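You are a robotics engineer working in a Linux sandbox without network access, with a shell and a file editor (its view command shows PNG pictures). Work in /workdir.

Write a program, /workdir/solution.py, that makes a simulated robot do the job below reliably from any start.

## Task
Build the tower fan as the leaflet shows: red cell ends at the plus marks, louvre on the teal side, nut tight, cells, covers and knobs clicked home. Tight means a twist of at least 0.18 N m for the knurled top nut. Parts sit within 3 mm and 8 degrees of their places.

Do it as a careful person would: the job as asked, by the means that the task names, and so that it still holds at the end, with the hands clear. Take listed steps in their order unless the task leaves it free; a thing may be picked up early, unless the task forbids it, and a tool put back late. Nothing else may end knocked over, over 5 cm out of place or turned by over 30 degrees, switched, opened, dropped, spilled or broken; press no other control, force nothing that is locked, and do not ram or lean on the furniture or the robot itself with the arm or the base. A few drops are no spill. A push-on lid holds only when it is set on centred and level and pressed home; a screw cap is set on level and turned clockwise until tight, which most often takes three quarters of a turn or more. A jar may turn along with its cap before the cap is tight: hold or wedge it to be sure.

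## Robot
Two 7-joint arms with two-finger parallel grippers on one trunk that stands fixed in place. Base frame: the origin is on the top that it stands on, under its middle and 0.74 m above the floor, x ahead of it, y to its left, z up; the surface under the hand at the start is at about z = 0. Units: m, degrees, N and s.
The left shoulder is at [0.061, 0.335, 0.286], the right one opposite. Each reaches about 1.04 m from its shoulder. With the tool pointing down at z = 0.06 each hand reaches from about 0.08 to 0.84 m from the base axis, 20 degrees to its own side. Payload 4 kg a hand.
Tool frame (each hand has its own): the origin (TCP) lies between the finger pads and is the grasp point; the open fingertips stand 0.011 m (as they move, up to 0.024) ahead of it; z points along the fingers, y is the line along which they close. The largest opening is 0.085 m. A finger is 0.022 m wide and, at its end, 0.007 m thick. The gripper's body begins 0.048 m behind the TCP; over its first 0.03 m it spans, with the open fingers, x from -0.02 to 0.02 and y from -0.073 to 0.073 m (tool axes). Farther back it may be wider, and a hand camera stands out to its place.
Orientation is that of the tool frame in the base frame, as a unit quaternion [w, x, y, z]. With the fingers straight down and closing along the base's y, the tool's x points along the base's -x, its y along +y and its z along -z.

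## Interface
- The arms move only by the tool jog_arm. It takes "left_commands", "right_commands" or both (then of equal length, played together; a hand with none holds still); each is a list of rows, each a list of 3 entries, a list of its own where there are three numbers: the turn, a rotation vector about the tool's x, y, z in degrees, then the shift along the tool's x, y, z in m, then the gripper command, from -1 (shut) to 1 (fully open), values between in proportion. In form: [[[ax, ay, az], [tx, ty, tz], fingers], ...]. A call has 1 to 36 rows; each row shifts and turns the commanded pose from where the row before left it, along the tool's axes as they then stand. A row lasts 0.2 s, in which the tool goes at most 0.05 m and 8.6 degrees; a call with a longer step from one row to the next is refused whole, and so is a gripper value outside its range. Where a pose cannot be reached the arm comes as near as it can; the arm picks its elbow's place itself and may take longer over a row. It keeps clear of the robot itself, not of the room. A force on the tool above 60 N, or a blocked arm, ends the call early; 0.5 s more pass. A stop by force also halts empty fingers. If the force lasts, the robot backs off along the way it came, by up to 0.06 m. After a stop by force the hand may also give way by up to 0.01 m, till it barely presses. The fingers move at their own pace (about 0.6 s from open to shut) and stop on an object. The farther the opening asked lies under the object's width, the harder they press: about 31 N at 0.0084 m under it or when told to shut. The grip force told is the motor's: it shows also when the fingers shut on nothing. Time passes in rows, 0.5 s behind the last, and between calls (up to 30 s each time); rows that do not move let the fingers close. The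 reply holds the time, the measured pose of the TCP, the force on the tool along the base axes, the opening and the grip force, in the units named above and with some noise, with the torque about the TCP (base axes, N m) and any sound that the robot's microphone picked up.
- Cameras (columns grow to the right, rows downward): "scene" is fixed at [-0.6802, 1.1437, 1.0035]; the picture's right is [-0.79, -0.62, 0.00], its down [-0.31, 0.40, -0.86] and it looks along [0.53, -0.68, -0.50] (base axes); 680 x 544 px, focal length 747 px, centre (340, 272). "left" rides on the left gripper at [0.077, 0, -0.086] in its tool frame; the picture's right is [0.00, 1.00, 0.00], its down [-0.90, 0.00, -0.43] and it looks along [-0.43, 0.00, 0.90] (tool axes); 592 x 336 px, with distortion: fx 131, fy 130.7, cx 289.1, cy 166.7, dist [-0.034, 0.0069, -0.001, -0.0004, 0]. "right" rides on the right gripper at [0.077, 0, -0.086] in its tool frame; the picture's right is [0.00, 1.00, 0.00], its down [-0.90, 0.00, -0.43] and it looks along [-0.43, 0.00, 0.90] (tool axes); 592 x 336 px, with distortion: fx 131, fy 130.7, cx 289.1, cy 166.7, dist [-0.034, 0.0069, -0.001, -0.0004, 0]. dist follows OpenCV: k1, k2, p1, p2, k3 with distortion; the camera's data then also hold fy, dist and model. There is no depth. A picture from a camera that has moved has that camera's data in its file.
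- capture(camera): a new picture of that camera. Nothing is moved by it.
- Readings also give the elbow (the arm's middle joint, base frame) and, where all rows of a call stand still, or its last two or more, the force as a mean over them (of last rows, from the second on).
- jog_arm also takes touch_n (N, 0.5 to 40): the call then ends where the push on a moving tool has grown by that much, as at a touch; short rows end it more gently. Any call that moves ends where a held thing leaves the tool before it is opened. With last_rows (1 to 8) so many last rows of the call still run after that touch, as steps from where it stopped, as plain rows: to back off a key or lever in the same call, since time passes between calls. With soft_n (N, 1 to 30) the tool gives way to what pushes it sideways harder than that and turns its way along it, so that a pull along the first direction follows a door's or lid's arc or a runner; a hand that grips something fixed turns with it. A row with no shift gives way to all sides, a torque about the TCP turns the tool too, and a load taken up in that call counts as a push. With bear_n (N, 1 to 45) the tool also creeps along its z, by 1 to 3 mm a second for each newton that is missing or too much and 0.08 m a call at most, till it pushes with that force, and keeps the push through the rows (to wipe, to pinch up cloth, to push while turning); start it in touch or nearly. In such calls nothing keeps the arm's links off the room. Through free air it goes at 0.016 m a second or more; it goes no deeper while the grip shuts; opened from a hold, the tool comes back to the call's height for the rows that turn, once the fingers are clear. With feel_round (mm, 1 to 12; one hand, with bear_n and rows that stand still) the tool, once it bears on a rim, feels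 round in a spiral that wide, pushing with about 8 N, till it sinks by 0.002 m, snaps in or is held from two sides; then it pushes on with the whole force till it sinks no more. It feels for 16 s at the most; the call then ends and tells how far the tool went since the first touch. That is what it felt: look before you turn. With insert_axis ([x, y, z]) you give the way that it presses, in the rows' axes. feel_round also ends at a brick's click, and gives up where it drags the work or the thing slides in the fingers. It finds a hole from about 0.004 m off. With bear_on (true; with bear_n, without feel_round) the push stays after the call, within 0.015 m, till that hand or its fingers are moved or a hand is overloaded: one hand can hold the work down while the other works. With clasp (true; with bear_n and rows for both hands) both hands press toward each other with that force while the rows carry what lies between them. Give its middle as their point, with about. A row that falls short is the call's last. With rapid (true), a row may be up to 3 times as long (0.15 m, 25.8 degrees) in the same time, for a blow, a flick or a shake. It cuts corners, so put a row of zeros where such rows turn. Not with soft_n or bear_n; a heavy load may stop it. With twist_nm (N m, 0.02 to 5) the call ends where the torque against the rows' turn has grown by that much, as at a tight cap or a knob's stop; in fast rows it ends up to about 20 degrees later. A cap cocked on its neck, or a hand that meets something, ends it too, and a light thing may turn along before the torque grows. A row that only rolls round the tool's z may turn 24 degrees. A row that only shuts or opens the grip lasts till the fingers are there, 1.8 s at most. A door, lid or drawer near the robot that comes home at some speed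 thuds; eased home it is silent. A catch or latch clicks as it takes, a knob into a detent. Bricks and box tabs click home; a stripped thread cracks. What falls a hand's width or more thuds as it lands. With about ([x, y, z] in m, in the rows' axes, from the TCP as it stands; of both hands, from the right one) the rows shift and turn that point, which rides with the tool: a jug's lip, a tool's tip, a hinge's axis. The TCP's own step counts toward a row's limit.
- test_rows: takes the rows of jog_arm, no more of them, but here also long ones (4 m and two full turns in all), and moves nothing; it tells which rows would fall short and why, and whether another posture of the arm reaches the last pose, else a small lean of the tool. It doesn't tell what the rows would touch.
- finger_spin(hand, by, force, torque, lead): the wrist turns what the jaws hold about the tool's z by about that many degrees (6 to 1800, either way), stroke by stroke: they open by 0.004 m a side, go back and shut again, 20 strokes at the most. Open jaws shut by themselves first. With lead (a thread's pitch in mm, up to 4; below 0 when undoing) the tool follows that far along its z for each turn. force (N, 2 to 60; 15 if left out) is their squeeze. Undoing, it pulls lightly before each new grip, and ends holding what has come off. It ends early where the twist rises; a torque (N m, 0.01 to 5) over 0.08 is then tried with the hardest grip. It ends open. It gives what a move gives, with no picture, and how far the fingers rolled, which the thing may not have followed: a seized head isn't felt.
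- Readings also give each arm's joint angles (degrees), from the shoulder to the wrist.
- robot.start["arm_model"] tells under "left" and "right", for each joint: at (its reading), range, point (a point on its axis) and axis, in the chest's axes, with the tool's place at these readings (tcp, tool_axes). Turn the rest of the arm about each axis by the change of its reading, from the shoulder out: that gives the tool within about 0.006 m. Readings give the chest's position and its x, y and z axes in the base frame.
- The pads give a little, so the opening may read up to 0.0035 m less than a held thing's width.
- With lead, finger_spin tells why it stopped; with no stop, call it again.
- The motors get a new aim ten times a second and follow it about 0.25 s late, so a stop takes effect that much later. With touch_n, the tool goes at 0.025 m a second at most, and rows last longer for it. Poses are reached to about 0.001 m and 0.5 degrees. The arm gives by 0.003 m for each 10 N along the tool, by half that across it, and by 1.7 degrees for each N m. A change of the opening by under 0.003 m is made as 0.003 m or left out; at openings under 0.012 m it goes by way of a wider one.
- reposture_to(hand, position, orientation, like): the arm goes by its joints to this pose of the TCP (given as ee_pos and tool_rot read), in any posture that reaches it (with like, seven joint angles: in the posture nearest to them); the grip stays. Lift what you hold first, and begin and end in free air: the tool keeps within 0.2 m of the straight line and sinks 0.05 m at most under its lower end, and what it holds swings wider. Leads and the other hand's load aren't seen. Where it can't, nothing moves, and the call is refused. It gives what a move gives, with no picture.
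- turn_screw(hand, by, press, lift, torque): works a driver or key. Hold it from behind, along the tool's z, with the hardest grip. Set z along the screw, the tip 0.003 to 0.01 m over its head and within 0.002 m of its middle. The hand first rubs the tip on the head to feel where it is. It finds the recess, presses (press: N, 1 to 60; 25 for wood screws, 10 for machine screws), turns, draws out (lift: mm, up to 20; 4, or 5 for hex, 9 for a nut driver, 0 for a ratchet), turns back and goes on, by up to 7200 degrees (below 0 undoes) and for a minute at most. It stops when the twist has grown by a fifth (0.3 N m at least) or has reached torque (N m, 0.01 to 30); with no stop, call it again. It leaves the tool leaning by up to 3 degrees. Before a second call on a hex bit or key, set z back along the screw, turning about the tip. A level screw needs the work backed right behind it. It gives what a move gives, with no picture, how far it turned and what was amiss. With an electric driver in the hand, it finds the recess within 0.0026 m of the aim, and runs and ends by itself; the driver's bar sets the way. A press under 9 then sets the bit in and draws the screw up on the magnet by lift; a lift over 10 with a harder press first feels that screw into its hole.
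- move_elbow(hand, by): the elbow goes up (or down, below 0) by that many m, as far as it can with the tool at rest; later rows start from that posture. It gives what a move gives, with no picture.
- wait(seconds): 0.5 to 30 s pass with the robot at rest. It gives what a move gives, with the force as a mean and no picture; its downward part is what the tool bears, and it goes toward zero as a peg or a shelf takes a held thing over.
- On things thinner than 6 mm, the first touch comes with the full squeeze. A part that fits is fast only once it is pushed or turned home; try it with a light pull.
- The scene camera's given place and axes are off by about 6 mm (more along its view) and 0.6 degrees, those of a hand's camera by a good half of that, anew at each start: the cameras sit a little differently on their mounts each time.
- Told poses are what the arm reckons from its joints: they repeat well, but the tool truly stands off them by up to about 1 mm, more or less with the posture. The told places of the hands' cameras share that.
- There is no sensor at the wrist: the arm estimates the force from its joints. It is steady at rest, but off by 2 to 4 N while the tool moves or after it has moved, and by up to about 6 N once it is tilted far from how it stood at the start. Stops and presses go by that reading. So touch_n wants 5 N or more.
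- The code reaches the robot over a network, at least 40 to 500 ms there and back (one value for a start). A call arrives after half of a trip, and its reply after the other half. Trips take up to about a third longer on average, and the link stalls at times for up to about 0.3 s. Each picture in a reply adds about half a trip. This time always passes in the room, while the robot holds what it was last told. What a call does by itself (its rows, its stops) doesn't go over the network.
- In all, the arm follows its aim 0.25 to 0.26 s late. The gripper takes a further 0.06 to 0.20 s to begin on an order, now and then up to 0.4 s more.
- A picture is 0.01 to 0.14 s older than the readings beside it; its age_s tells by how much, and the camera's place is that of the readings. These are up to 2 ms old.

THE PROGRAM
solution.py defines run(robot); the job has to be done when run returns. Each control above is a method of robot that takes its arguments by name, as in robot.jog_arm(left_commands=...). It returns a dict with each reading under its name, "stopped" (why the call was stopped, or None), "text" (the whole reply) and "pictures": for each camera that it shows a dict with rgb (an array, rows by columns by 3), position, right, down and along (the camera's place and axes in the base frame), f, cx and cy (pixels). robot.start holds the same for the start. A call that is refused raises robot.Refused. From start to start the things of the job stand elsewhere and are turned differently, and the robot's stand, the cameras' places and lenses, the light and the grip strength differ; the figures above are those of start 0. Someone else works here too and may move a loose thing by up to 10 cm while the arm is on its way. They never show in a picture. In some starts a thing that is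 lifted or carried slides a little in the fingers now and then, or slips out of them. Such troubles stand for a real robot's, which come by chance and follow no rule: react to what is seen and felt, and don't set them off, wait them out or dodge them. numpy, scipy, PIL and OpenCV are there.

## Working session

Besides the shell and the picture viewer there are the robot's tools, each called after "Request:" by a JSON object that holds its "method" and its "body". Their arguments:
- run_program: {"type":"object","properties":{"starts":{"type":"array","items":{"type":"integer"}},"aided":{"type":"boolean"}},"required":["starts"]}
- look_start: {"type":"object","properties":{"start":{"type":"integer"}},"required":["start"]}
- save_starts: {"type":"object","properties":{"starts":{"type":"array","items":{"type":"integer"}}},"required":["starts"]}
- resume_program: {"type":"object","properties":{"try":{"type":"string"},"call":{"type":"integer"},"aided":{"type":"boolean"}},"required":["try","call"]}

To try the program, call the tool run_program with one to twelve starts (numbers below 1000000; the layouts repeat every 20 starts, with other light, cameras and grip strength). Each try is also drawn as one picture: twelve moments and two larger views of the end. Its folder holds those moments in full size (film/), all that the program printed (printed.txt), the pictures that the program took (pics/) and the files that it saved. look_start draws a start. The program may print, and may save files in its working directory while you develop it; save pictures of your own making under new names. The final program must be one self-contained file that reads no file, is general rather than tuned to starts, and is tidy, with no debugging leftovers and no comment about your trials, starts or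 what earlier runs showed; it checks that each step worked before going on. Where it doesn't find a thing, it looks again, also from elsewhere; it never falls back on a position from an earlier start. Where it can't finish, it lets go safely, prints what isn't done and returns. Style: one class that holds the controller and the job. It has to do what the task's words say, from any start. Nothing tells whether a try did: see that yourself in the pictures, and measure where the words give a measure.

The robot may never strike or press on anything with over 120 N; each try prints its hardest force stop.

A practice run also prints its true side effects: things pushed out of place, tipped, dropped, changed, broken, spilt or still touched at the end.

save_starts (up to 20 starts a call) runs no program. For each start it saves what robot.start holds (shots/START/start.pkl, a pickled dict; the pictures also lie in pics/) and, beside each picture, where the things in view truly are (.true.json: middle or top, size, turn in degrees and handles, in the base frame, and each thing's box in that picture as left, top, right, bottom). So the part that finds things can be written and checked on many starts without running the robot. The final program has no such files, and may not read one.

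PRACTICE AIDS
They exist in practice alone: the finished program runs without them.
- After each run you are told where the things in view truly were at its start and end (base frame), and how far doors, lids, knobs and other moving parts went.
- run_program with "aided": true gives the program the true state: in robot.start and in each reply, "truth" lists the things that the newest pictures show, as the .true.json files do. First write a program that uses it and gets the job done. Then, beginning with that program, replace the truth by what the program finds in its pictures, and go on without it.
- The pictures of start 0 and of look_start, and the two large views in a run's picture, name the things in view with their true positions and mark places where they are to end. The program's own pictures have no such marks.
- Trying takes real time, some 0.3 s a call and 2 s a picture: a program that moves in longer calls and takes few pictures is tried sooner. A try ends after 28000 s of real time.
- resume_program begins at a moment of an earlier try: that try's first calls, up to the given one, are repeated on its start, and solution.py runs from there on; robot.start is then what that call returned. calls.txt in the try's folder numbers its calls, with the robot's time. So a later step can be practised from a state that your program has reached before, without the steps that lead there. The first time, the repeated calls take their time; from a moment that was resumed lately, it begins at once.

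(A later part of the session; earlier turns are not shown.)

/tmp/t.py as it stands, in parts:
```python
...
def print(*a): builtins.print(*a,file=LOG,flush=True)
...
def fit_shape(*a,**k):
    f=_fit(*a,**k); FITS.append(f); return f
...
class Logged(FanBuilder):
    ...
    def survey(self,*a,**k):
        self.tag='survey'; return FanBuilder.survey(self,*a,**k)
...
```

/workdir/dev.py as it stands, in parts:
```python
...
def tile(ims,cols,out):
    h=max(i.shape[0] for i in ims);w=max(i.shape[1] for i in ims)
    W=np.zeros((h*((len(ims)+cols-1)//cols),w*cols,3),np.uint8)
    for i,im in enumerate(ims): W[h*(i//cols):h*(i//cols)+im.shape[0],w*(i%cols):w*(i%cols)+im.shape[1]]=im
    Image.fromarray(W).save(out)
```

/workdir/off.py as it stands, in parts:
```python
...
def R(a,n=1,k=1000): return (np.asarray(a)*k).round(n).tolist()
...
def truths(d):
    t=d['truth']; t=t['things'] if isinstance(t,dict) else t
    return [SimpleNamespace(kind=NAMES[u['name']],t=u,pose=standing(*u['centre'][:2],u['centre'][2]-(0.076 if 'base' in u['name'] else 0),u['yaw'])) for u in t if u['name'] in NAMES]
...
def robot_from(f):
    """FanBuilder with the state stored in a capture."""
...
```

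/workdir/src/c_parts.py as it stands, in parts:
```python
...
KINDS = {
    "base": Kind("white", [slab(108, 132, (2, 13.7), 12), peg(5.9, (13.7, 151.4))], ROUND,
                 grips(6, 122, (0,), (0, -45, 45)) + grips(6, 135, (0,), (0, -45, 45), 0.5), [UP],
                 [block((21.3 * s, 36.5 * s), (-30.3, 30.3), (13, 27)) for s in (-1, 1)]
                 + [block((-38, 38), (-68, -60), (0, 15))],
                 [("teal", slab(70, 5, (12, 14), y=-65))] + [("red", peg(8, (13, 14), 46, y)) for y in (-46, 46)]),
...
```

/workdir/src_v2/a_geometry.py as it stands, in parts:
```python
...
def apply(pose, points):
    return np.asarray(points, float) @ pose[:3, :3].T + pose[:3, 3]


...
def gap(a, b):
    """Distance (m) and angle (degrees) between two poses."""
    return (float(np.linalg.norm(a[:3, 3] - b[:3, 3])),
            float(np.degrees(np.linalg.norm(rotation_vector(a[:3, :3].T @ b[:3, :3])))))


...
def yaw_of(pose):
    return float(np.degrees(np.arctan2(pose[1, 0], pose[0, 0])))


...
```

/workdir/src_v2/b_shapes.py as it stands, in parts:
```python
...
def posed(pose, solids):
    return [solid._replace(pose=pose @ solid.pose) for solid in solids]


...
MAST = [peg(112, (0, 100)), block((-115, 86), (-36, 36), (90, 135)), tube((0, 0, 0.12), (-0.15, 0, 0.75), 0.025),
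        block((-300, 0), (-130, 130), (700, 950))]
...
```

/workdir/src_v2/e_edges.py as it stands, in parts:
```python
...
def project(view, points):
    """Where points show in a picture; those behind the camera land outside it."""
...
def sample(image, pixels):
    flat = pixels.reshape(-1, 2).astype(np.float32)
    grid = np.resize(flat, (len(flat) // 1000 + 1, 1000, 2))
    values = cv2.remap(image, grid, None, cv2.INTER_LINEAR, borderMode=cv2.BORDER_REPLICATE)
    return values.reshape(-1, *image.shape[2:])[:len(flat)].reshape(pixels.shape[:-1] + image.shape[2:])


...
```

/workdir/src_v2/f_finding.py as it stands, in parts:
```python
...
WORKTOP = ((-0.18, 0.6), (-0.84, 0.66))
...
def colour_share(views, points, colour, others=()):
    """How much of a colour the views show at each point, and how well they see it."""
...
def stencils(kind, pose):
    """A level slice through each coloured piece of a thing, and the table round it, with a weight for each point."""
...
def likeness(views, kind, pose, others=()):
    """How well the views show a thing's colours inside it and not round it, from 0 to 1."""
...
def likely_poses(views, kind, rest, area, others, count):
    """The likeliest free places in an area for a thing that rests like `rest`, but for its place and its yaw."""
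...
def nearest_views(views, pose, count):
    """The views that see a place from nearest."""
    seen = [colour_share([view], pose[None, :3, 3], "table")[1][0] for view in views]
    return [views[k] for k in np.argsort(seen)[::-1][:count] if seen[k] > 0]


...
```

View /workdir/v/a.png

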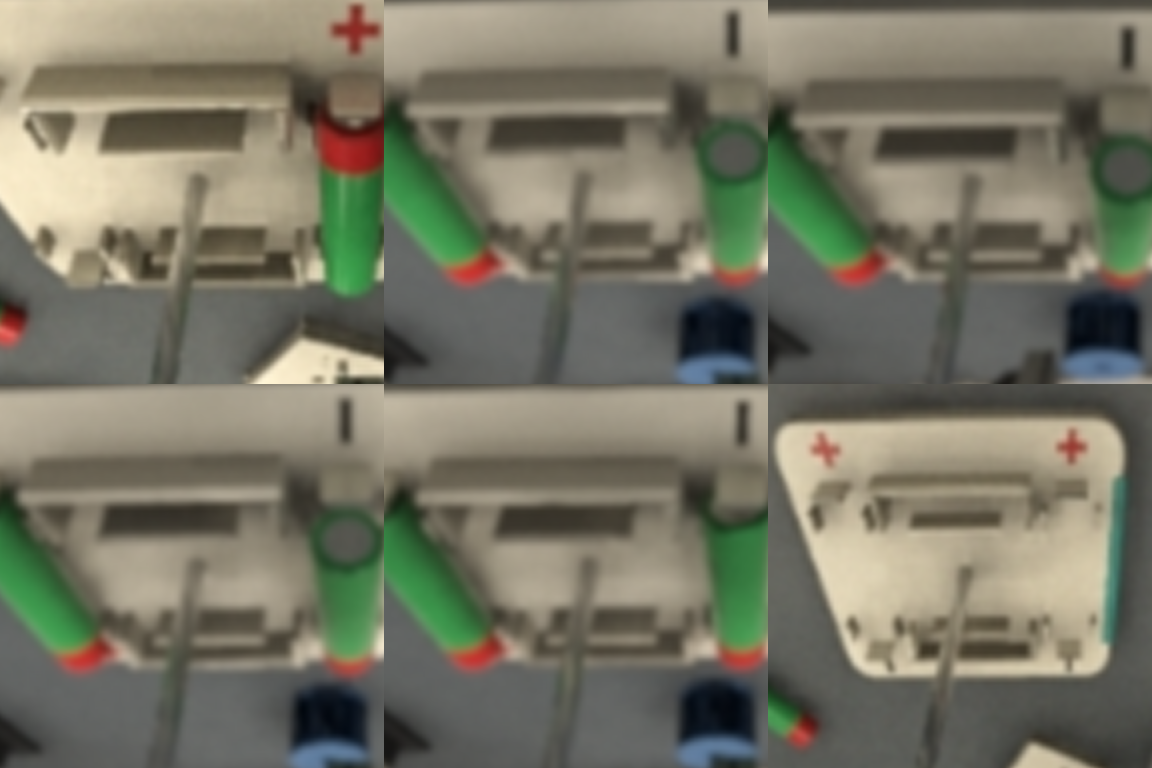

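```bash
cd /workdir && for s in 43 45 52; do sed -n '/== first knob/,$p' runs/015_start$s/log.txt | grep -E "touch_n': [34]0|pressed|pop" | cut -c1-150; done; grep -h -B1 "pressed c" runs/015_start4[13]/log.txt | cut -c1-150 | grep -v "^--"; sed -n '705,716p' runs/015_start45/calls.txt | cut -c1-200
```

```text
  # 552 jog_arm {'touch_n': 30} [302.7, -225.0, 180.2] z None F [0.1, -1.5, 4.3] Tz 0.34 w 0.0 |  TOUCH
  pressed knob 30 excess -0.2 clicked True
  # 581 jog_arm {'touch_n': 30} [364.9, -222.0, 180.4] z None F [0.1, -2.6, 3.1] Tz 0.3 w 0.0 |  heard: snap TOUCH
  pressed knob 30 excess -0.4 clicked True
  # 681 jog_arm {'touch_n': 30} [146.9, 41.9, 179.4] z None F [-0.1, -5.2, 25.2] Tz 0.05 w 0.0 |  heard: snap
  pressed knob 30 excess -0.9 clicked True
  pressed knob 30 excess -1.4 clicked False
  pressed knob 40 excess -1.7 clicked False
  # 795 jog_arm {'touch_n': 30} [179.3, -13.8, 179.7] z None F [0.0, 0.7, 4.3] Tz -0.05 w 0.0 |  heard: snap TOUCH
  pressed knob 30 excess 0.5 clicked True
  # 481 jog_arm {'touch_n': 30} [240.1, 73.6, 180.9] z None F [-1.2, -0.5, 6.1] Tz -0.1 w 0.0 |  TOUCH
  pressed knob 30 excess 1.4 clicked False
  # 487 jog_arm {'touch_n': 40} [239.4, 73.5, 179.9] z None F [-0.9, -0.2, 4.8] Tz -0.1 w 0.0 |  heard: snap TOUCH
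  pressed knob 40 excess 0.4 clicked True
  # 515 jog_arm {'touch_n': 30} [267.8, 17.0, 180.7] z None F [-1.2, 0.9, 4.9] Tz -0.08 w 0.0 |  TOUCH
  pressed knob 30 excess 1.3 clicked False
  # 521 jog_arm {'touch_n': 40} [267.3, 17.4, 179.0] z None F [-6.4, 6.0, 37.8] Tz -0.01 w 0.0 |  heard: snap
  pressed knob 40 excess -0.3 clicked True
  # 83 jog_arm {'touch_n': 30} [53.9, -128.2, 57.7] z None F [1.4, 4.2, 27.3] Tz 0.03 w 0.0 |  heard: snap
  pressed cell 30 excess -0.4 clicked True
  # 111 jog_arm {'touch_n': 30} [101.3, -207.1, 57.1] z None F [-0.5, 5.2, 25.3] Tz -0.04 w 0.0 |  heard: snap
  pressed cell 30 excess -0.8 clicked True
  # 139 jog_arm {'touch_n': 30} [53.3, -127.2, 61.2] z None F [1.0, 7.5, 28.1] Tz 0.14 w 0.0 |  heard: snap
  pressed cover 30 excess -1.8 clicked True
  # 168 jog_arm {'touch_n': 30} [95.2, -209.2, 61.1] z None F [0.6, 6.4, 24.2] Tz 0.06 w 0.0 |  heard: snap
  pressed cover 30 excess -1.1 clicked True
  # 96 jog_arm {'touch_n': 30} [324.3, -179.4, 56.9] z None F [-3.1, 5.4, 26.0] Tz 0.2 w 0.0 |  heard: snap
  pressed cell 30 excess -0.2 clicked True
  # 125 jog_arm {'touch_n': 30} [329.1, -272.4, 57.5] z None F [-1.5, 4.2, 20.3] Tz 0.01 w 0.0 |  heard: snap
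  pressed cell 30 excess -0.8 clicked True
  # 155 jog_arm {'touch_n': 30} [330.5, -178.7, 61.4] z None F [-3.0, 7.1, 24.3] Tz 0.13 w 0.0 |  heard: snap
  pressed cover 30 excess -0.9 clicked True
  # 183 jog_arm {'touch_n': 30} [328.9, -271.4, 61.2] z None F [-3.2, 7.9, 18.7] Tz 0.01 w 0.0 |  heard: snap
  pressed cover 30 excess -1.3 clicked True
705 1627.8 s reposture_to
706 1629.4 s jog_arm
707 1629.5 s capture
708 1630.6 s jog_arm
709 1637.2 s jog_arm
710 1638.7 s jog_arm
711 1639.7 s jog_arm
712 1641.5 s jog_arm
713 1641.6 s capture
714 1642.7 s jog_arm
715 1649.7 s jog_arm
716 1651.3 s jog_arm
```

```bash
cd /workdir && export OMP_NUM_THREADS=1 && cat > f1.py <<'E'
exec(open('/workdir/off.py').read())
fs=sorted(glob.glob('runs/015_start54/cap*survey.pkl'))[:8]; L=[robot_from(f) for f in fs]; s=L[0][0]; V=[v for _,v,_ in L]
b=[t for _,_,d in L for t in truths(d) if t.kind=='base'][0].pose; K=KINDS['base']
P=likely_poses(V,K,np.eye(4),WORKTOP,MAST,5); print([(R(p[:2,3],0),round(yaw_of(p))) for p in P],R(b[:2,3]),yaw_of(b))
vs=nearest_views(V,b,6); fit=fit_shape(vs,K.solids,b,(3,3,0,0,0,3),posed(b,K.extras)); print(fit.support,likeness(vs,K,fit.pose))
for colour,points,w in stencils(K,b):
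    sh,seen=colour_share(vs,points[w>0],colour); sh2,_=colour_share(vs,points[w<0],colour) if (w<0).any() else ([0],0); print(colour,np.mean(sh).round(2),np.mean(sh2).round(2),seen.mean().round(2))
for v in vs: print(v.hand,gap(v.pose,b)[0].__round__(2),np.median(sample(v.tint,project(v,apply(b,[[x,y,.0137] for x in(-.045,.045,0) for y in (-.02,.02,.055)]))),0).round(2))
tile([v.image.clip(0,255).astype(np.uint8)[:,100:500] for v in vs[:4]],2,'v/a.png')
E
python f1.py; grep -h "REFUSED" runs/015_start48/log.txt | head -1 | cut -c100-; grep -B6 -m1 "fell short" runs/015_start43/log.txt | cut -c1-190; grep -B4 -m1 "not between" runs/015_start45/log.txt | cut -c1-190
```

```text
[([216.0, -213.0], 175), ([27.0, -786.0], 180), ([234.0, -186.0], -155), ([228.0, -126.0], 170), ([126.0, -207.0], -5)] [212.0, -212.0] 175.0
0.408424434540822 0.0761296859547925
white 0.9 0.18 1.83
teal 0.42 0.11 2.1
red 0.19 0.05 1.92
red 0.11 0.06 0.96
table 0.86 0.0 1.42
right 0.36 [ 0.08 -0.1   0.69]
right 0.41 [ 0.08 -0.11  0.64]
right 0.45 [ 0.07 -0.1   0.57]
left 0.48 [ 0.06 -0.08  0.64]
left 0.5 [ 0.08 -0.11  0.58]
ll posture_to was refused: it found no way there; nothing moved
  hold 271 [0.74, 0.74] 71 moved [-0.0, 0.0, -0.8] [0.1, -0.5, -0.0] err [1.1, -0.6, 0.9] yaw 0 tilt 0.2/1 | nominal [1.2, -0.7, 0.0] yaw 0 tilt 0.6/1
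  tower 271 0.73 295 moved [0.2, 0.0, -0.1] err [0.8, -1.1, -0.1] yaw -0.1 tilt 0.0/0
  home 111.9
  # 273 jog_arm {'touch_n': 8} [329.8, -225.2, 167.2] z 156.0 F [1.3, -0.3, -0.1] Tz -0.01 w 0.0387 |  TOUCH
  # 274 jog_arm {'bear_n': 12, 'feel_round': 4} [333.1, -225.6, 123.8] z 112.6 F [-2.1, 1.0, 6.6] Tz -0.08 w 0.0387 |  the left tool went since the first touch: [0.0027, -0.0002, -0.0001]
  # 275 jog_arm {'touch_n': 8} [333.1, -225.6, 123.8] z 112.6 F [-0.9, -0.8, 5.9] Tz -0.02 w 0.0387 | 
third drum: the left hand fell short
  # 102 jog_arm {'touch_n': 7} [346.6, 29.5, 20.7] z 8.8 F [0.0, -0.2, 0.6] Tz -0.15 w 0.0647 |  TOUCH
  set down cell [346.0, 31.0, 9.0] err [-1.1, 1.8, -0.2] yaw -0.0 tilt 0.0/0
  aim 112 cell [0.65] [0.66] moved [2.4, -1.8, 0.0] err [1.3, 0.0, -0.2] yaw -0.1 tilt 0.0/0
  grasp left pitch -36 [348.0, 29.0, 9.0] w 18.0 34.0 cost 2.6
second cell: the cell is not between the fingers
```

View /workdir/v/a.png

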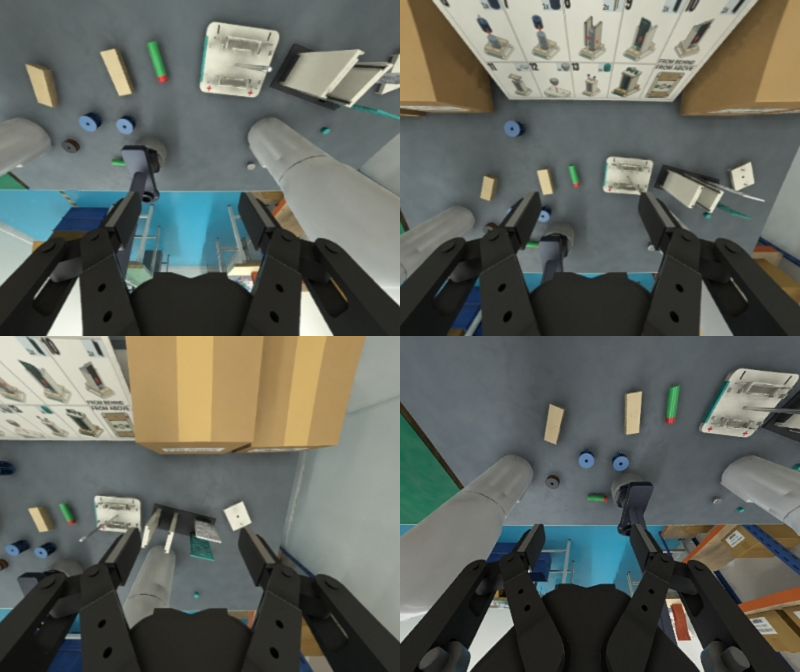

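```bash
cd /workdir && grep -E "  hold [0-9]+ \[[0-9.]+, [0-9.]+, " runs/015*/log.txt | cut -c10-200 | sed 's/log.txt://; s/tilt/t/g' | grep -v "start51\|start56" | head -20; grep -B3 -A6 "does not sit" runs/015_start55/log.txt | grep -E "hold|grasp|sit" | cut -c1-190 | sed 's/tilt/t/g'
```

```text
start55/  hold 190 [0.3, 0.38, 0.38] 62 moved [-1.2, 0.0, 0.5] [-0.0, 0.3, 0.0] err [-0.6, 1.0, -0.2] yaw 0 t 0.5/0 | nominal [0.6, 1.2, -0.5] yaw 0 t 0.2/0
start55/  hold 193 [0.29, 0.34, 0.35] 64 moved [-1.2, 0.0, 0.5] [-0.0, 0.3, 0.0] err [-0.5, 0.6, -0.2] yaw 0 t 0.3/0 | nominal [0.7, 0.8, -0.5] yaw 0 t 0.3/0
start55/  hold 198 [0.32, 0.36, 0.36] 61 moved [-1.5, 0.2, 0.6] [-0.1, 0.1, 0.0] err [-1.5, 0.6, 0.2] yaw 0 t 0.4/1 | nominal [0.1, 0.6, -0.1] yaw 0 t 0.5/1
start55/  hold 201 [0.33, 0.35, 0.36] 61 moved [-1.3, 0.1, 0.2] [0.0, -0.1, -0.0] err [-1.2, 0.8, 0.4] yaw 0 t 0.3/0 | nominal [0.1, 0.8, -0.2] yaw 0 t 0.2/0
start55/  hold 287 [0.29, 0.3, 0.3] 126 moved [0.0, 0.0, 0.0] [0.0, 0.0, 0.0] err [0.9, 1.1, 0.1] yaw 0.5 t 0.3/1 | nominal [0.9, 1.1, 0.1] yaw 0.5 t 0.3/1
start55/  hold 292 [0.32, 0.32, 0.38] 125 moved [-0.7, -0.2, -0.1] [0.4, -0.4, -0.2] err [1.5, 1.7, 0.8] yaw 0.6 t 0.4/0 | nominal [1.2, 1.1, 0.7] yaw 0.5 t 0.1/0
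start55/  hold 295 [0.4, 0.42, 0.42] 127 moved [0.5, -0.2, 0.5] [0.8, 1.5, 0.1] err [1.7, 0.4, -0.5] yaw 0.3 t 1.9/0 | nominal [1.6, 0.9, -0.0] yaw 0.4 t 0.5/0
start55/  hold 326 [0.41, 0.42, 0.42] 128 moved [0.4, 0.2, 0.5] [-0.2, 1.3, 0.1] err [1.3, 1.7, 0.9] yaw 0.3 t 1.6/0 | nominal [1.1, 1.3, 1.3] yaw 0.4 t 0.4/0
start55/  hold 382 [0.4, 0.41, 0.43] 118 moved [-0.3, 1.1, 0.0] [-0.5, -0.1, -0.2] err [-0.1, 1.1, 0.8] yaw -0.7 t 0.6/1 | nominal [-0.5, 0.0, 0.9] yaw -0.8 t 0.4/1
  hold 190 [0.3, 0.38, 0.38] 62 moved [-1.2, 0.0, 0.5] [-0.0, 0.3, 0.0] err [-0.6, 1.0, -0.2] yaw 0 t 0.5/0 | nominal [0.6, 1.2, -0.5] yaw 0 t 0.2/0
  hold 193 [0.29, 0.34, 0.35] 64 moved [-1.2, 0.0, 0.5] [-0.0, 0.3, 0.0] err [-0.5, 0.6, -0.2] yaw 0 t 0.3/0 | nominal [0.7, 0.8, -0.5] yaw 0 t 0.3/0
ring motor: the motor does not sit right in the fingers
  hold 198 [0.32, 0.36, 0.36] 61 moved [-1.5, 0.2, 0.6] [-0.1, 0.1, 0.0] err [-1.5, 0.6, 0.2] yaw 0 t 0.4/1 | nominal [0.1, 0.6, -0.1] yaw 0 t 0.5/1
  hold 201 [0.33, 0.35, 0.36] 61 moved [-1.3, 0.1, 0.2] [0.0, -0.1, -0.0] err [-1.2, 0.8, 0.4] yaw 0 t 0.3/0 | nominal [0.1, 0.8, -0.2] yaw 0 t 0.2/0
  grasp left pitch 0 [338.0, -214.0, 65.0] w 54.0 70.0 cost 0.5
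  hold 287 [0.29, 0.3, 0.3] 126 moved [0.0, 0.0, 0.0] [0.0, 0.0, 0.0] err [0.9, 1.1, 0.1] yaw 0.5 t 0.3/1 | nominal [0.9, 1.1, 0.1] yaw 0.5 t 0.3/1
first side: the side does not sit right in the fingers
  hold 292 [0.32, 0.32, 0.38] 125 moved [-0.7, -0.2, -0.1] [0.4, -0.4, -0.2] err [1.5, 1.7, 0.8] yaw 0.6 t 0.4/0 | nominal [1.2, 1.1, 0.7] yaw 0.5 t 0.1/0
  hold 295 [0.4, 0.42, 0.42] 127 moved [0.5, -0.2, 0.5] [0.8, 1.5, 0.1] err [1.7, 0.4, -0.5] yaw 0.3 t 1.9/0 | nominal [1.6, 0.9, -0.0] yaw 0.4 t 0.5/0
  hold 298 [0.45, 0.45] 126 moved [-0.4, -0.1, 0.2] [0.5, 0.4, 0.1] err [1.6, 1.3, 0.4] yaw 0.3 t 1.4/2 | nominal [1.5, 0.9, 0.7] yaw 0.4 t 1.8/2
```

```bash
cd /workdir && ls && wc -l src/*.py && cat src/a_geometry.py src/b_shapes.py
```

```text
__pycache__
build.sh
c1.py
c2.py
c3.py
c4.py
c5.py
cal15L.npy
d1.py
dev.py
dev.sh
e1.py
f1.py
h1.py
hb.py
hb2.py
ins.py
lay.py
lib0.py
mont.py
off.py
p1.py
p2.py
pics
pl.py
rep.sh
runs
s1.py
s2.py
s3.py
s4.py
s5.py
s6.py
s7.py
s8.py
seg.sh
shots
solution.py
src
src_v1
src_v2
start0
sub.py
t1.py
t2.py
t3.py
t4.py
t5.py
t6.py
t7.py
t8.py
t9.py
tails
v
v1.py
ver.py
  184 src/a_geometry.py
  129 src/b_shapes.py
  154 src/c_parts.py
  139 src/d_planning.py
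  226 src/e_edges.py
  172 src/f_finding.py
  181 src/k_motion.py
  177 src/l_sight.py
   67 src/m_plan.py
  117 src/n_handling.py
  178 src/o_job.py
    4 src/z_run.py
 1728 total
import itertools
import re
from collections import namedtuple
from contextlib import suppress
from types import SimpleNamespace

import cv2
import numpy as np
from scipy.ndimage import gaussian_filter1d, maximum_filter
from scipy.sparse.csgraph import dijkstra
from scipy.spatial.transform import Rotation

MM = 0.001
HANDS = ("left", "right")
EX, EY, EZ = np.eye(3)


# ---------------------------------------------------------------- poses

def spin(axis, degrees):
    """Rotation matrix about an axis."""
    return Rotation.from_rotvec(np.radians(degrees) * np.asarray(axis, float)).as_matrix()


def frame(position=(0, 0, 0), rotation=None):
    """4 x 4 pose."""
    pose = np.eye(4)
    pose[:3, 3] = position
    if rotation is not None:
        pose[:3, :3] = rotation
    return pose


def standing(x, y, z=0.0, yaw=0.0):
    """Pose of an upright thing."""
    return frame((x, y, z), spin(EZ, yaw))


def inverse(pose):
    return frame(-pose[:3, :3].T @ pose[:3, 3], pose[:3, :3].T)


def apply(pose, points):
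    return np.asarray(points, float) @ pose[:3, :3].T + pose[:3, 3]


def shifted(pose, offset):
    """The pose moved along the base frame's axes."""
    return frame(pose[:3, 3] + offset, pose[:3, :3])


def raised(pose, height):
    return shifted(pose, EZ * height)


def twisted(pose, twist):
    """The pose after a small shift and turn (6 numbers, m and rad) in its own axes."""
    return pose @ frame(twist[:3], Rotation.from_rotvec(twist[3:]).as_matrix())


def rotation_vector(rotation):
    return Rotation.from_matrix(rotation).as_rotvec()


def gap(a, b):
    """Distance (m) and angle (degrees) between two poses."""
    return (float(np.linalg.norm(a[:3, 3] - b[:3, 3])),
            float(np.degrees(np.linalg.norm(rotation_vector(a[:3, :3].T @ b[:3, :3])))))


def blend(a, b, share):
    turn = Rotation.from_rotvec(share * rotation_vector(a[:3, :3].T @ b[:3, :3])).as_matrix()
    return frame(a[:3, 3] + share * (b[:3, 3] - a[:3, 3]), a[:3, :3] @ turn)


def yaw_of(pose):
    return float(np.degrees(np.arctan2(pose[1, 0], pose[0, 0])))


def tilt_of(pose):
    return float(np.degrees(np.arccos(np.clip(pose[2, 2], -1, 1))))


def pointing_down(yaw, pitch=0.0, roll=0.0):
    """Tool rotation with the camera's side toward `yaw`; a positive pitch lifts the camera's side."""
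    return spin(EZ, yaw) @ np.diag([1.0, -1.0, -1.0]) @ spin(EX, roll) @ spin(EY, pitch)


def unit(vector):
    return vector / (np.linalg.norm(vector, axis=-1, keepdims=True) + 1e-12)


# ---------------------------------------------------------------- arm kinematics

Arm = namedtuple("Arm", "points axes tool_axes low high")


def turns(axes, angles):
    """Rotation matrices for a batch of angles (rad) about one axis, or about one axis each."""
    return Rotation.from_rotvec(np.asarray(axes) * angles[:, None]).as_matrix()


def arm_from_model(model, chest):
    """The told arm, turned back to where all joints read zero."""
    points = np.array(model["point"] + [model["tcp"]], float) + chest
    axes = unit(np.array(model["axis"], float))
    tool = np.array(model["tool_axes"], float).T
    for j, angle in enumerate(model["at"]):
        back = spin(axes[j], -angle)
        points[j + 1:] = (points[j + 1:] - points[j]) @ back.T + points[j]
        axes[j + 1:] = axes[j + 1:] @ back.T
        tool = back @ tool
    limits = np.radians(model["range"])
    return Arm(points, axes, Rotation.from_matrix(tool).as_matrix(), limits[:, 0], limits[:, 1])


def forward(arm, joints):
    """Joint points (the TCP last), joint axes and tool rotation for a batch of postures."""
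    count = len(joints)
    points, axes = np.empty((count, 8, 3)), np.empty((count, 7, 3))
    rotation = np.tile(np.eye(3), (count, 1, 1))
    points[:, 0] = arm.points[0]
    for j in range(7):
        axes[:, j] = rotation @ arm.axes[j]
        rotation = rotation @ turns(arm.axes[j], joints[:, j])
        points[:, j + 1] = points[:, j] + rotation @ (arm.points[j + 1] - arm.points[j])
    return points, axes, rotation @ arm.tool_axes


def tool_pose(arm, joints):
    points, _, rotation = forward(arm, joints[None])
    return frame(points[0, 7], rotation[0])


def follow(arm, joints, poses, rounds=5):
    """Postures next to `joints` that reach `poses`, and which of them truly do."""
    joints = joints.copy()
    for _ in range(rounds + 1):
        points, axes, rotation = forward(arm, joints)
        error = np.hstack([poses[:, :3, 3] - points[:, 7],
                           0.3 * rotation_vector(poses[:, :3, :3] @ rotation.transpose(0, 2, 1))])
        jacobian = np.concatenate([np.cross(axes, points[:, 7:] - points[:, :7]), 0.3 * axes], 2)
        normal = jacobian.transpose(0, 2, 1) @ jacobian + 1e-5 * np.eye(6)
        step = (jacobian @ np.linalg.solve(normal, error[..., None]))[..., 0]
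        joints += step * np.minimum(1, 0.4 / (np.abs(step).max(1, keepdims=True) + 1e-9))
    return joints, np.linalg.norm(error, axis=1) < 0.5 * MM


def postures(arm, poses, swivels):
    """Postures for each pose, by elbow swivel and wrist side: the poses' indices and the joints."""
    index, swivel, flip = (a.ravel() for a in np.meshgrid(
        np.arange(len(poses)), np.radians(swivels), (1, -1), indexing="ij"))
    goal = poses[index]
    upper, fore, hand = np.diff(arm.points[[1, 3, 5, 7], 2])
    reach = goal[:, :3, 3] - hand * goal[:, :3, 2] - (*arm.points[0, :2], arm.points[1, 2])
    length = np.linalg.norm(reach, axis=1).clip(0.2, upper + fore - 1e-4)[:, None]
    toward = unit(reach)
    up = unit(EZ - toward * toward[:, 2:])
    along = (upper ** 2 - fore ** 2 + length ** 2) / (2 * length)
    elbow = toward * along + np.sqrt(upper ** 2 - along ** 2) * (
        np.cos(swivel)[:, None] * up + np.sin(swivel)[:, None] * np.cross(toward, up))
    q = np.zeros((len(goal), 7))
    ahead = np.where((elbow[:, :2] * toward[:, :2]).sum(1) < -0.02, -1, 1)
    q[:, 0] = np.arctan2(ahead * elbow[:, 1], ahead * elbow[:, 0])
    q[:, 1] = ahead * np.arccos(unit(elbow)[:, 2])
    rotation = turns(EZ, q[:, 0]) @ turns(EY, q[:, 1])
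    lower = (unit(toward * length - elbow)[:, None] @ rotation)[:, 0]
    q[:, 2], q[:, 3] = np.arctan2(lower[:, 1], lower[:, 0]), np.arccos(lower[:, 2].clip(-1, 1))
    rotation = rotation @ turns(EZ, q[:, 2]) @ turns(EY, q[:, 3])
    wrist = rotation.transpose(0, 2, 1) @ goal[:, :3, :3] @ arm.tool_axes.T
    q[:, 4] = np.arctan2(flip * wrist[:, 1, 2], flip * wrist[:, 0, 2])
    q[:, 5] = flip * np.arccos(wrist[:, 2, 2].clip(-1, 1))
    q[:, 6] = np.arctan2(flip * wrist[:, 2, 1], -flip * wrist[:, 2, 0])
    q[:, ::2] *= np.sign(arm.axes[::2, 2])
    near = (limit_margin(arm, q) > -0.05) & (np.linalg.norm(reach, axis=1) < upper + fore)
    if not near.any():
        return index[near], q[near]
    q, reached = follow(arm, q[near], goal[near], 4)
    return index[near][reached], q[reached]


def limit_margin(arm, joints):
    return np.minimum(joints - arm.low, arm.high - joints).min(-1)



# ---------------------------------------------------------------- solids

Solid = namedtuple("Solid", "pose half radius")


def block(x, y, z, radius=0.0):
    """A box between the given limits (mm), its upright edges rounded by `radius`."""
    limits = np.sort([x, y, z], axis=1) * MM
    return Solid(frame(limits.mean(1)), np.diff(limits, axis=1)[:, 0] / 2, radius * MM)


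def slab(length, width, z, radius=0.0, x=0.0, y=0.0):
    return block((x - length / 2, x + length / 2), (y - width / 2, y + width / 2), z, radius)


def peg(diameter, z, x=0.0, y=0.0):
    return slab(diameter, diameter, z, diameter / 2, x, y)


def tube(a, b, radius):
    """A cylinder from one point to another (m)."""
    a, b = np.asarray(a, float), np.asarray(b, float)
    rotation = Rotation.align_vectors([unit(b - a)], [EZ])[0].as_matrix()
    return Solid(frame((a + b) / 2, rotation), np.array([radius, radius, np.linalg.norm(b - a) / 2]), radius)


def posed(pose, solids):
    return [solid._replace(pose=pose @ solid.pose) for solid in solids]


def distance(solid, points):
    """Signed distance of points from a solid."""
    local = np.abs((points - solid.pose[:3, 3]) @ solid.pose[:3, :3]) - solid.half
    x, y, z = local[..., 0] + solid.radius, local[..., 1] + solid.radius, local[..., 2]
    flat = np.hypot(x.clip(0), y.clip(0)) + np.maximum(x, y).clip(None, 0) - solid.radius
    return np.hypot(flat.clip(0), z.clip(0)) + np.maximum(flat, z).clip(None, 0)


def clearance(solids, centres, radii, cap=0.03):
    """For each set of spheres (sets x spheres x 3), how far it keeps from the solids, up to `cap`."""
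    result = np.full(len(centres), cap)
    if not len(centres):
        return result
    low, high = (centres - radii[:, None]).min(1), (centres + radii[:, None]).max(1)
    for solid in solids:
        middle, extent = solid.pose[:3, 3], np.abs(solid.pose[:3, :3]) @ solid.half + cap
        near = np.flatnonzero(((low < middle + extent) & (high > middle - extent)).all(1) & (result > 0))
        if len(near):
            result[near] = np.minimum(result[near], (distance(solid, centres[near]) - radii).min(1))
    return result


def beads_in(solids):
    """Spheres (x, y, z, radius) that roughly fill the solids."""
    beads = []
    for solid in solids:
        radius = max(solid.half.min(), 5 * MM)
        spans = [np.linspace(-h, h, int(np.ceil(1.4 * h / radius)) + 1) for h in (solid.half - 0.7 * radius).clip(0)]
        beads += [(*apply(solid.pose, point), radius) for point in itertools.product(*spans)]
    return np.array(beads)


# ---------------------------------------------------------------- the robot's body

WIDEST = 85 * MM
MAST = [peg(112, (0, 100)), block((-115, 86), (-36, 36), (90, 135)), tube((0, 0, 0.12), (-0.15, 0, 0.75), 0.025),
        block((-300, 0), (-130, 130), (700, 950))]
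TABLE = block((-2000, 2000), (-2000, 2000), (-200, 0))
UNSEEN_ROOM = [TABLE, block((380, 900), (-900, 900), (0, 185)), block((530, 900), (-900, 900), (0, 275))]


def fingertip(opening):
    """How far the fingertips stand ahead of the TCP."""
    return np.sqrt(0.0575 ** 2 - (opening / 2 - 0.0057) ** 2) - 0.033


def hand_beads(opening):
    """Spheres (x, y, z, radius in the tool's frame) that fill a hand, its camera and its wrist."""
    half, tip = opening / 2 / MM, fingertip(opening) / MM
    finger = [(x, half + 3.5, tip - 3.5, 3.5) for x in (-8, -2.7, 2.7, 8)]
    finger += [(x, half + 6.5, tip - back, 6.5) for x in (-5, 5) for back in (12, 22, 32)]
    joint, corner = (half + 8, tip - 45), (half + 26, tip - 52)
    finger += [(x, y, z, 8) for x in (-12, 0, 12) for y, z in np.linspace(joint, (13, -70), 3)]
    finger += [(x, y, z, 10) for x in (-5, 5) for y, z in np.linspace(corner, (55 + half / 5, -82), 3)]
    finger += [(x, y, -58, 10) for x in (-10, 0, 10) for y in (5, 15)]
    finger += [(0, 20, -86, 21), (0, 42, -90, 15), (-38, 14, -97, 20), (-38, 14, -112, 20),
               (84, 10, -95, 18), (84, 10, -108, 18), (60, 25, -170, 28)]
    middle = [(0, 0, -back, radius) for back, radius in ((112, 41), (145, 44), (185, 46), (225, 46), (265, 46))]
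    middle += [(56, 0, -124, 16), (76, 0, -124, 16), (62, 0, -170, 28)]
    return np.array(finger + [(x, -y, z, r) for x, y, z, r in finger] + middle) * MM


def placed_beads(poses, beads):
    return beads[:, :3] @ poses[:, :3, :3].transpose(0, 2, 1) + poses[:, None, :3, 3]


def tool_poses(points, rotation):
    poses = np.tile(np.eye(4), (len(points), 1, 1))
    poses[:, :3, :3], poses[:, :3, 3] = rotation, points[:, 7]
    return poses


def column(arm):
    return tube(arm.points[0] * (1, 1, 0), arm.points[0] * (1, 1, 0) + 0.3 * EZ, 0.056)


def arm_solids(arm, joints):
    """An arm as an obstacle."""
    points, _, rotation = forward(arm, joints[None])
    ends = [(points[0, a], points[0, b], unit(points[0, b] - points[0, a])) for a, b in ((1, 3), (3, 5), (5, 6))]
    hand = [block((-58, 102), (-50, 50), (-190, -76)), block((-22, 22), (-75, 75), (-95, 25))]
    return ([column(arm)] + [tube(a - 0.05 * way, b + 0.05 * way, 0.056) for a, b, way in ends]
            + posed(frame(points[0, 7], rotation[0]), hand))


def arm_clearance(arm, joints, solids, beads):
    """For each posture, how far the arm and the `beads` that ride on its tool keep from solids and the arm itself."""
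    points, _, rotation = forward(arm, joints)
    shoulder, elbow, wrist = points[:, 1:2], points[:, 3:4], points[:, 5:6]
    upper = shoulder + np.linspace(0.42, 1, 5)[:, None] * (elbow - shoulder)
    fore = elbow + np.linspace(0.2, 1, 5)[:, None] * (wrist - elbow)
    hand = placed_beads(tool_poses(points, rotation), beads)
    along = unit(elbow - shoulder)
    share = ((hand - shoulder) * along).sum(2, keepdims=True).clip(0, 0.42)
    own = (np.linalg.norm(hand - shoulder - share * along, axis=2) - beads[:, 3] - 0.056).min(1)
    links = clearance(solids, np.hstack([upper, fore]), np.full(10, 0.06))
    return np.minimum(np.minimum(own, links), clearance(solids, hand, beads[:, 3]))
```

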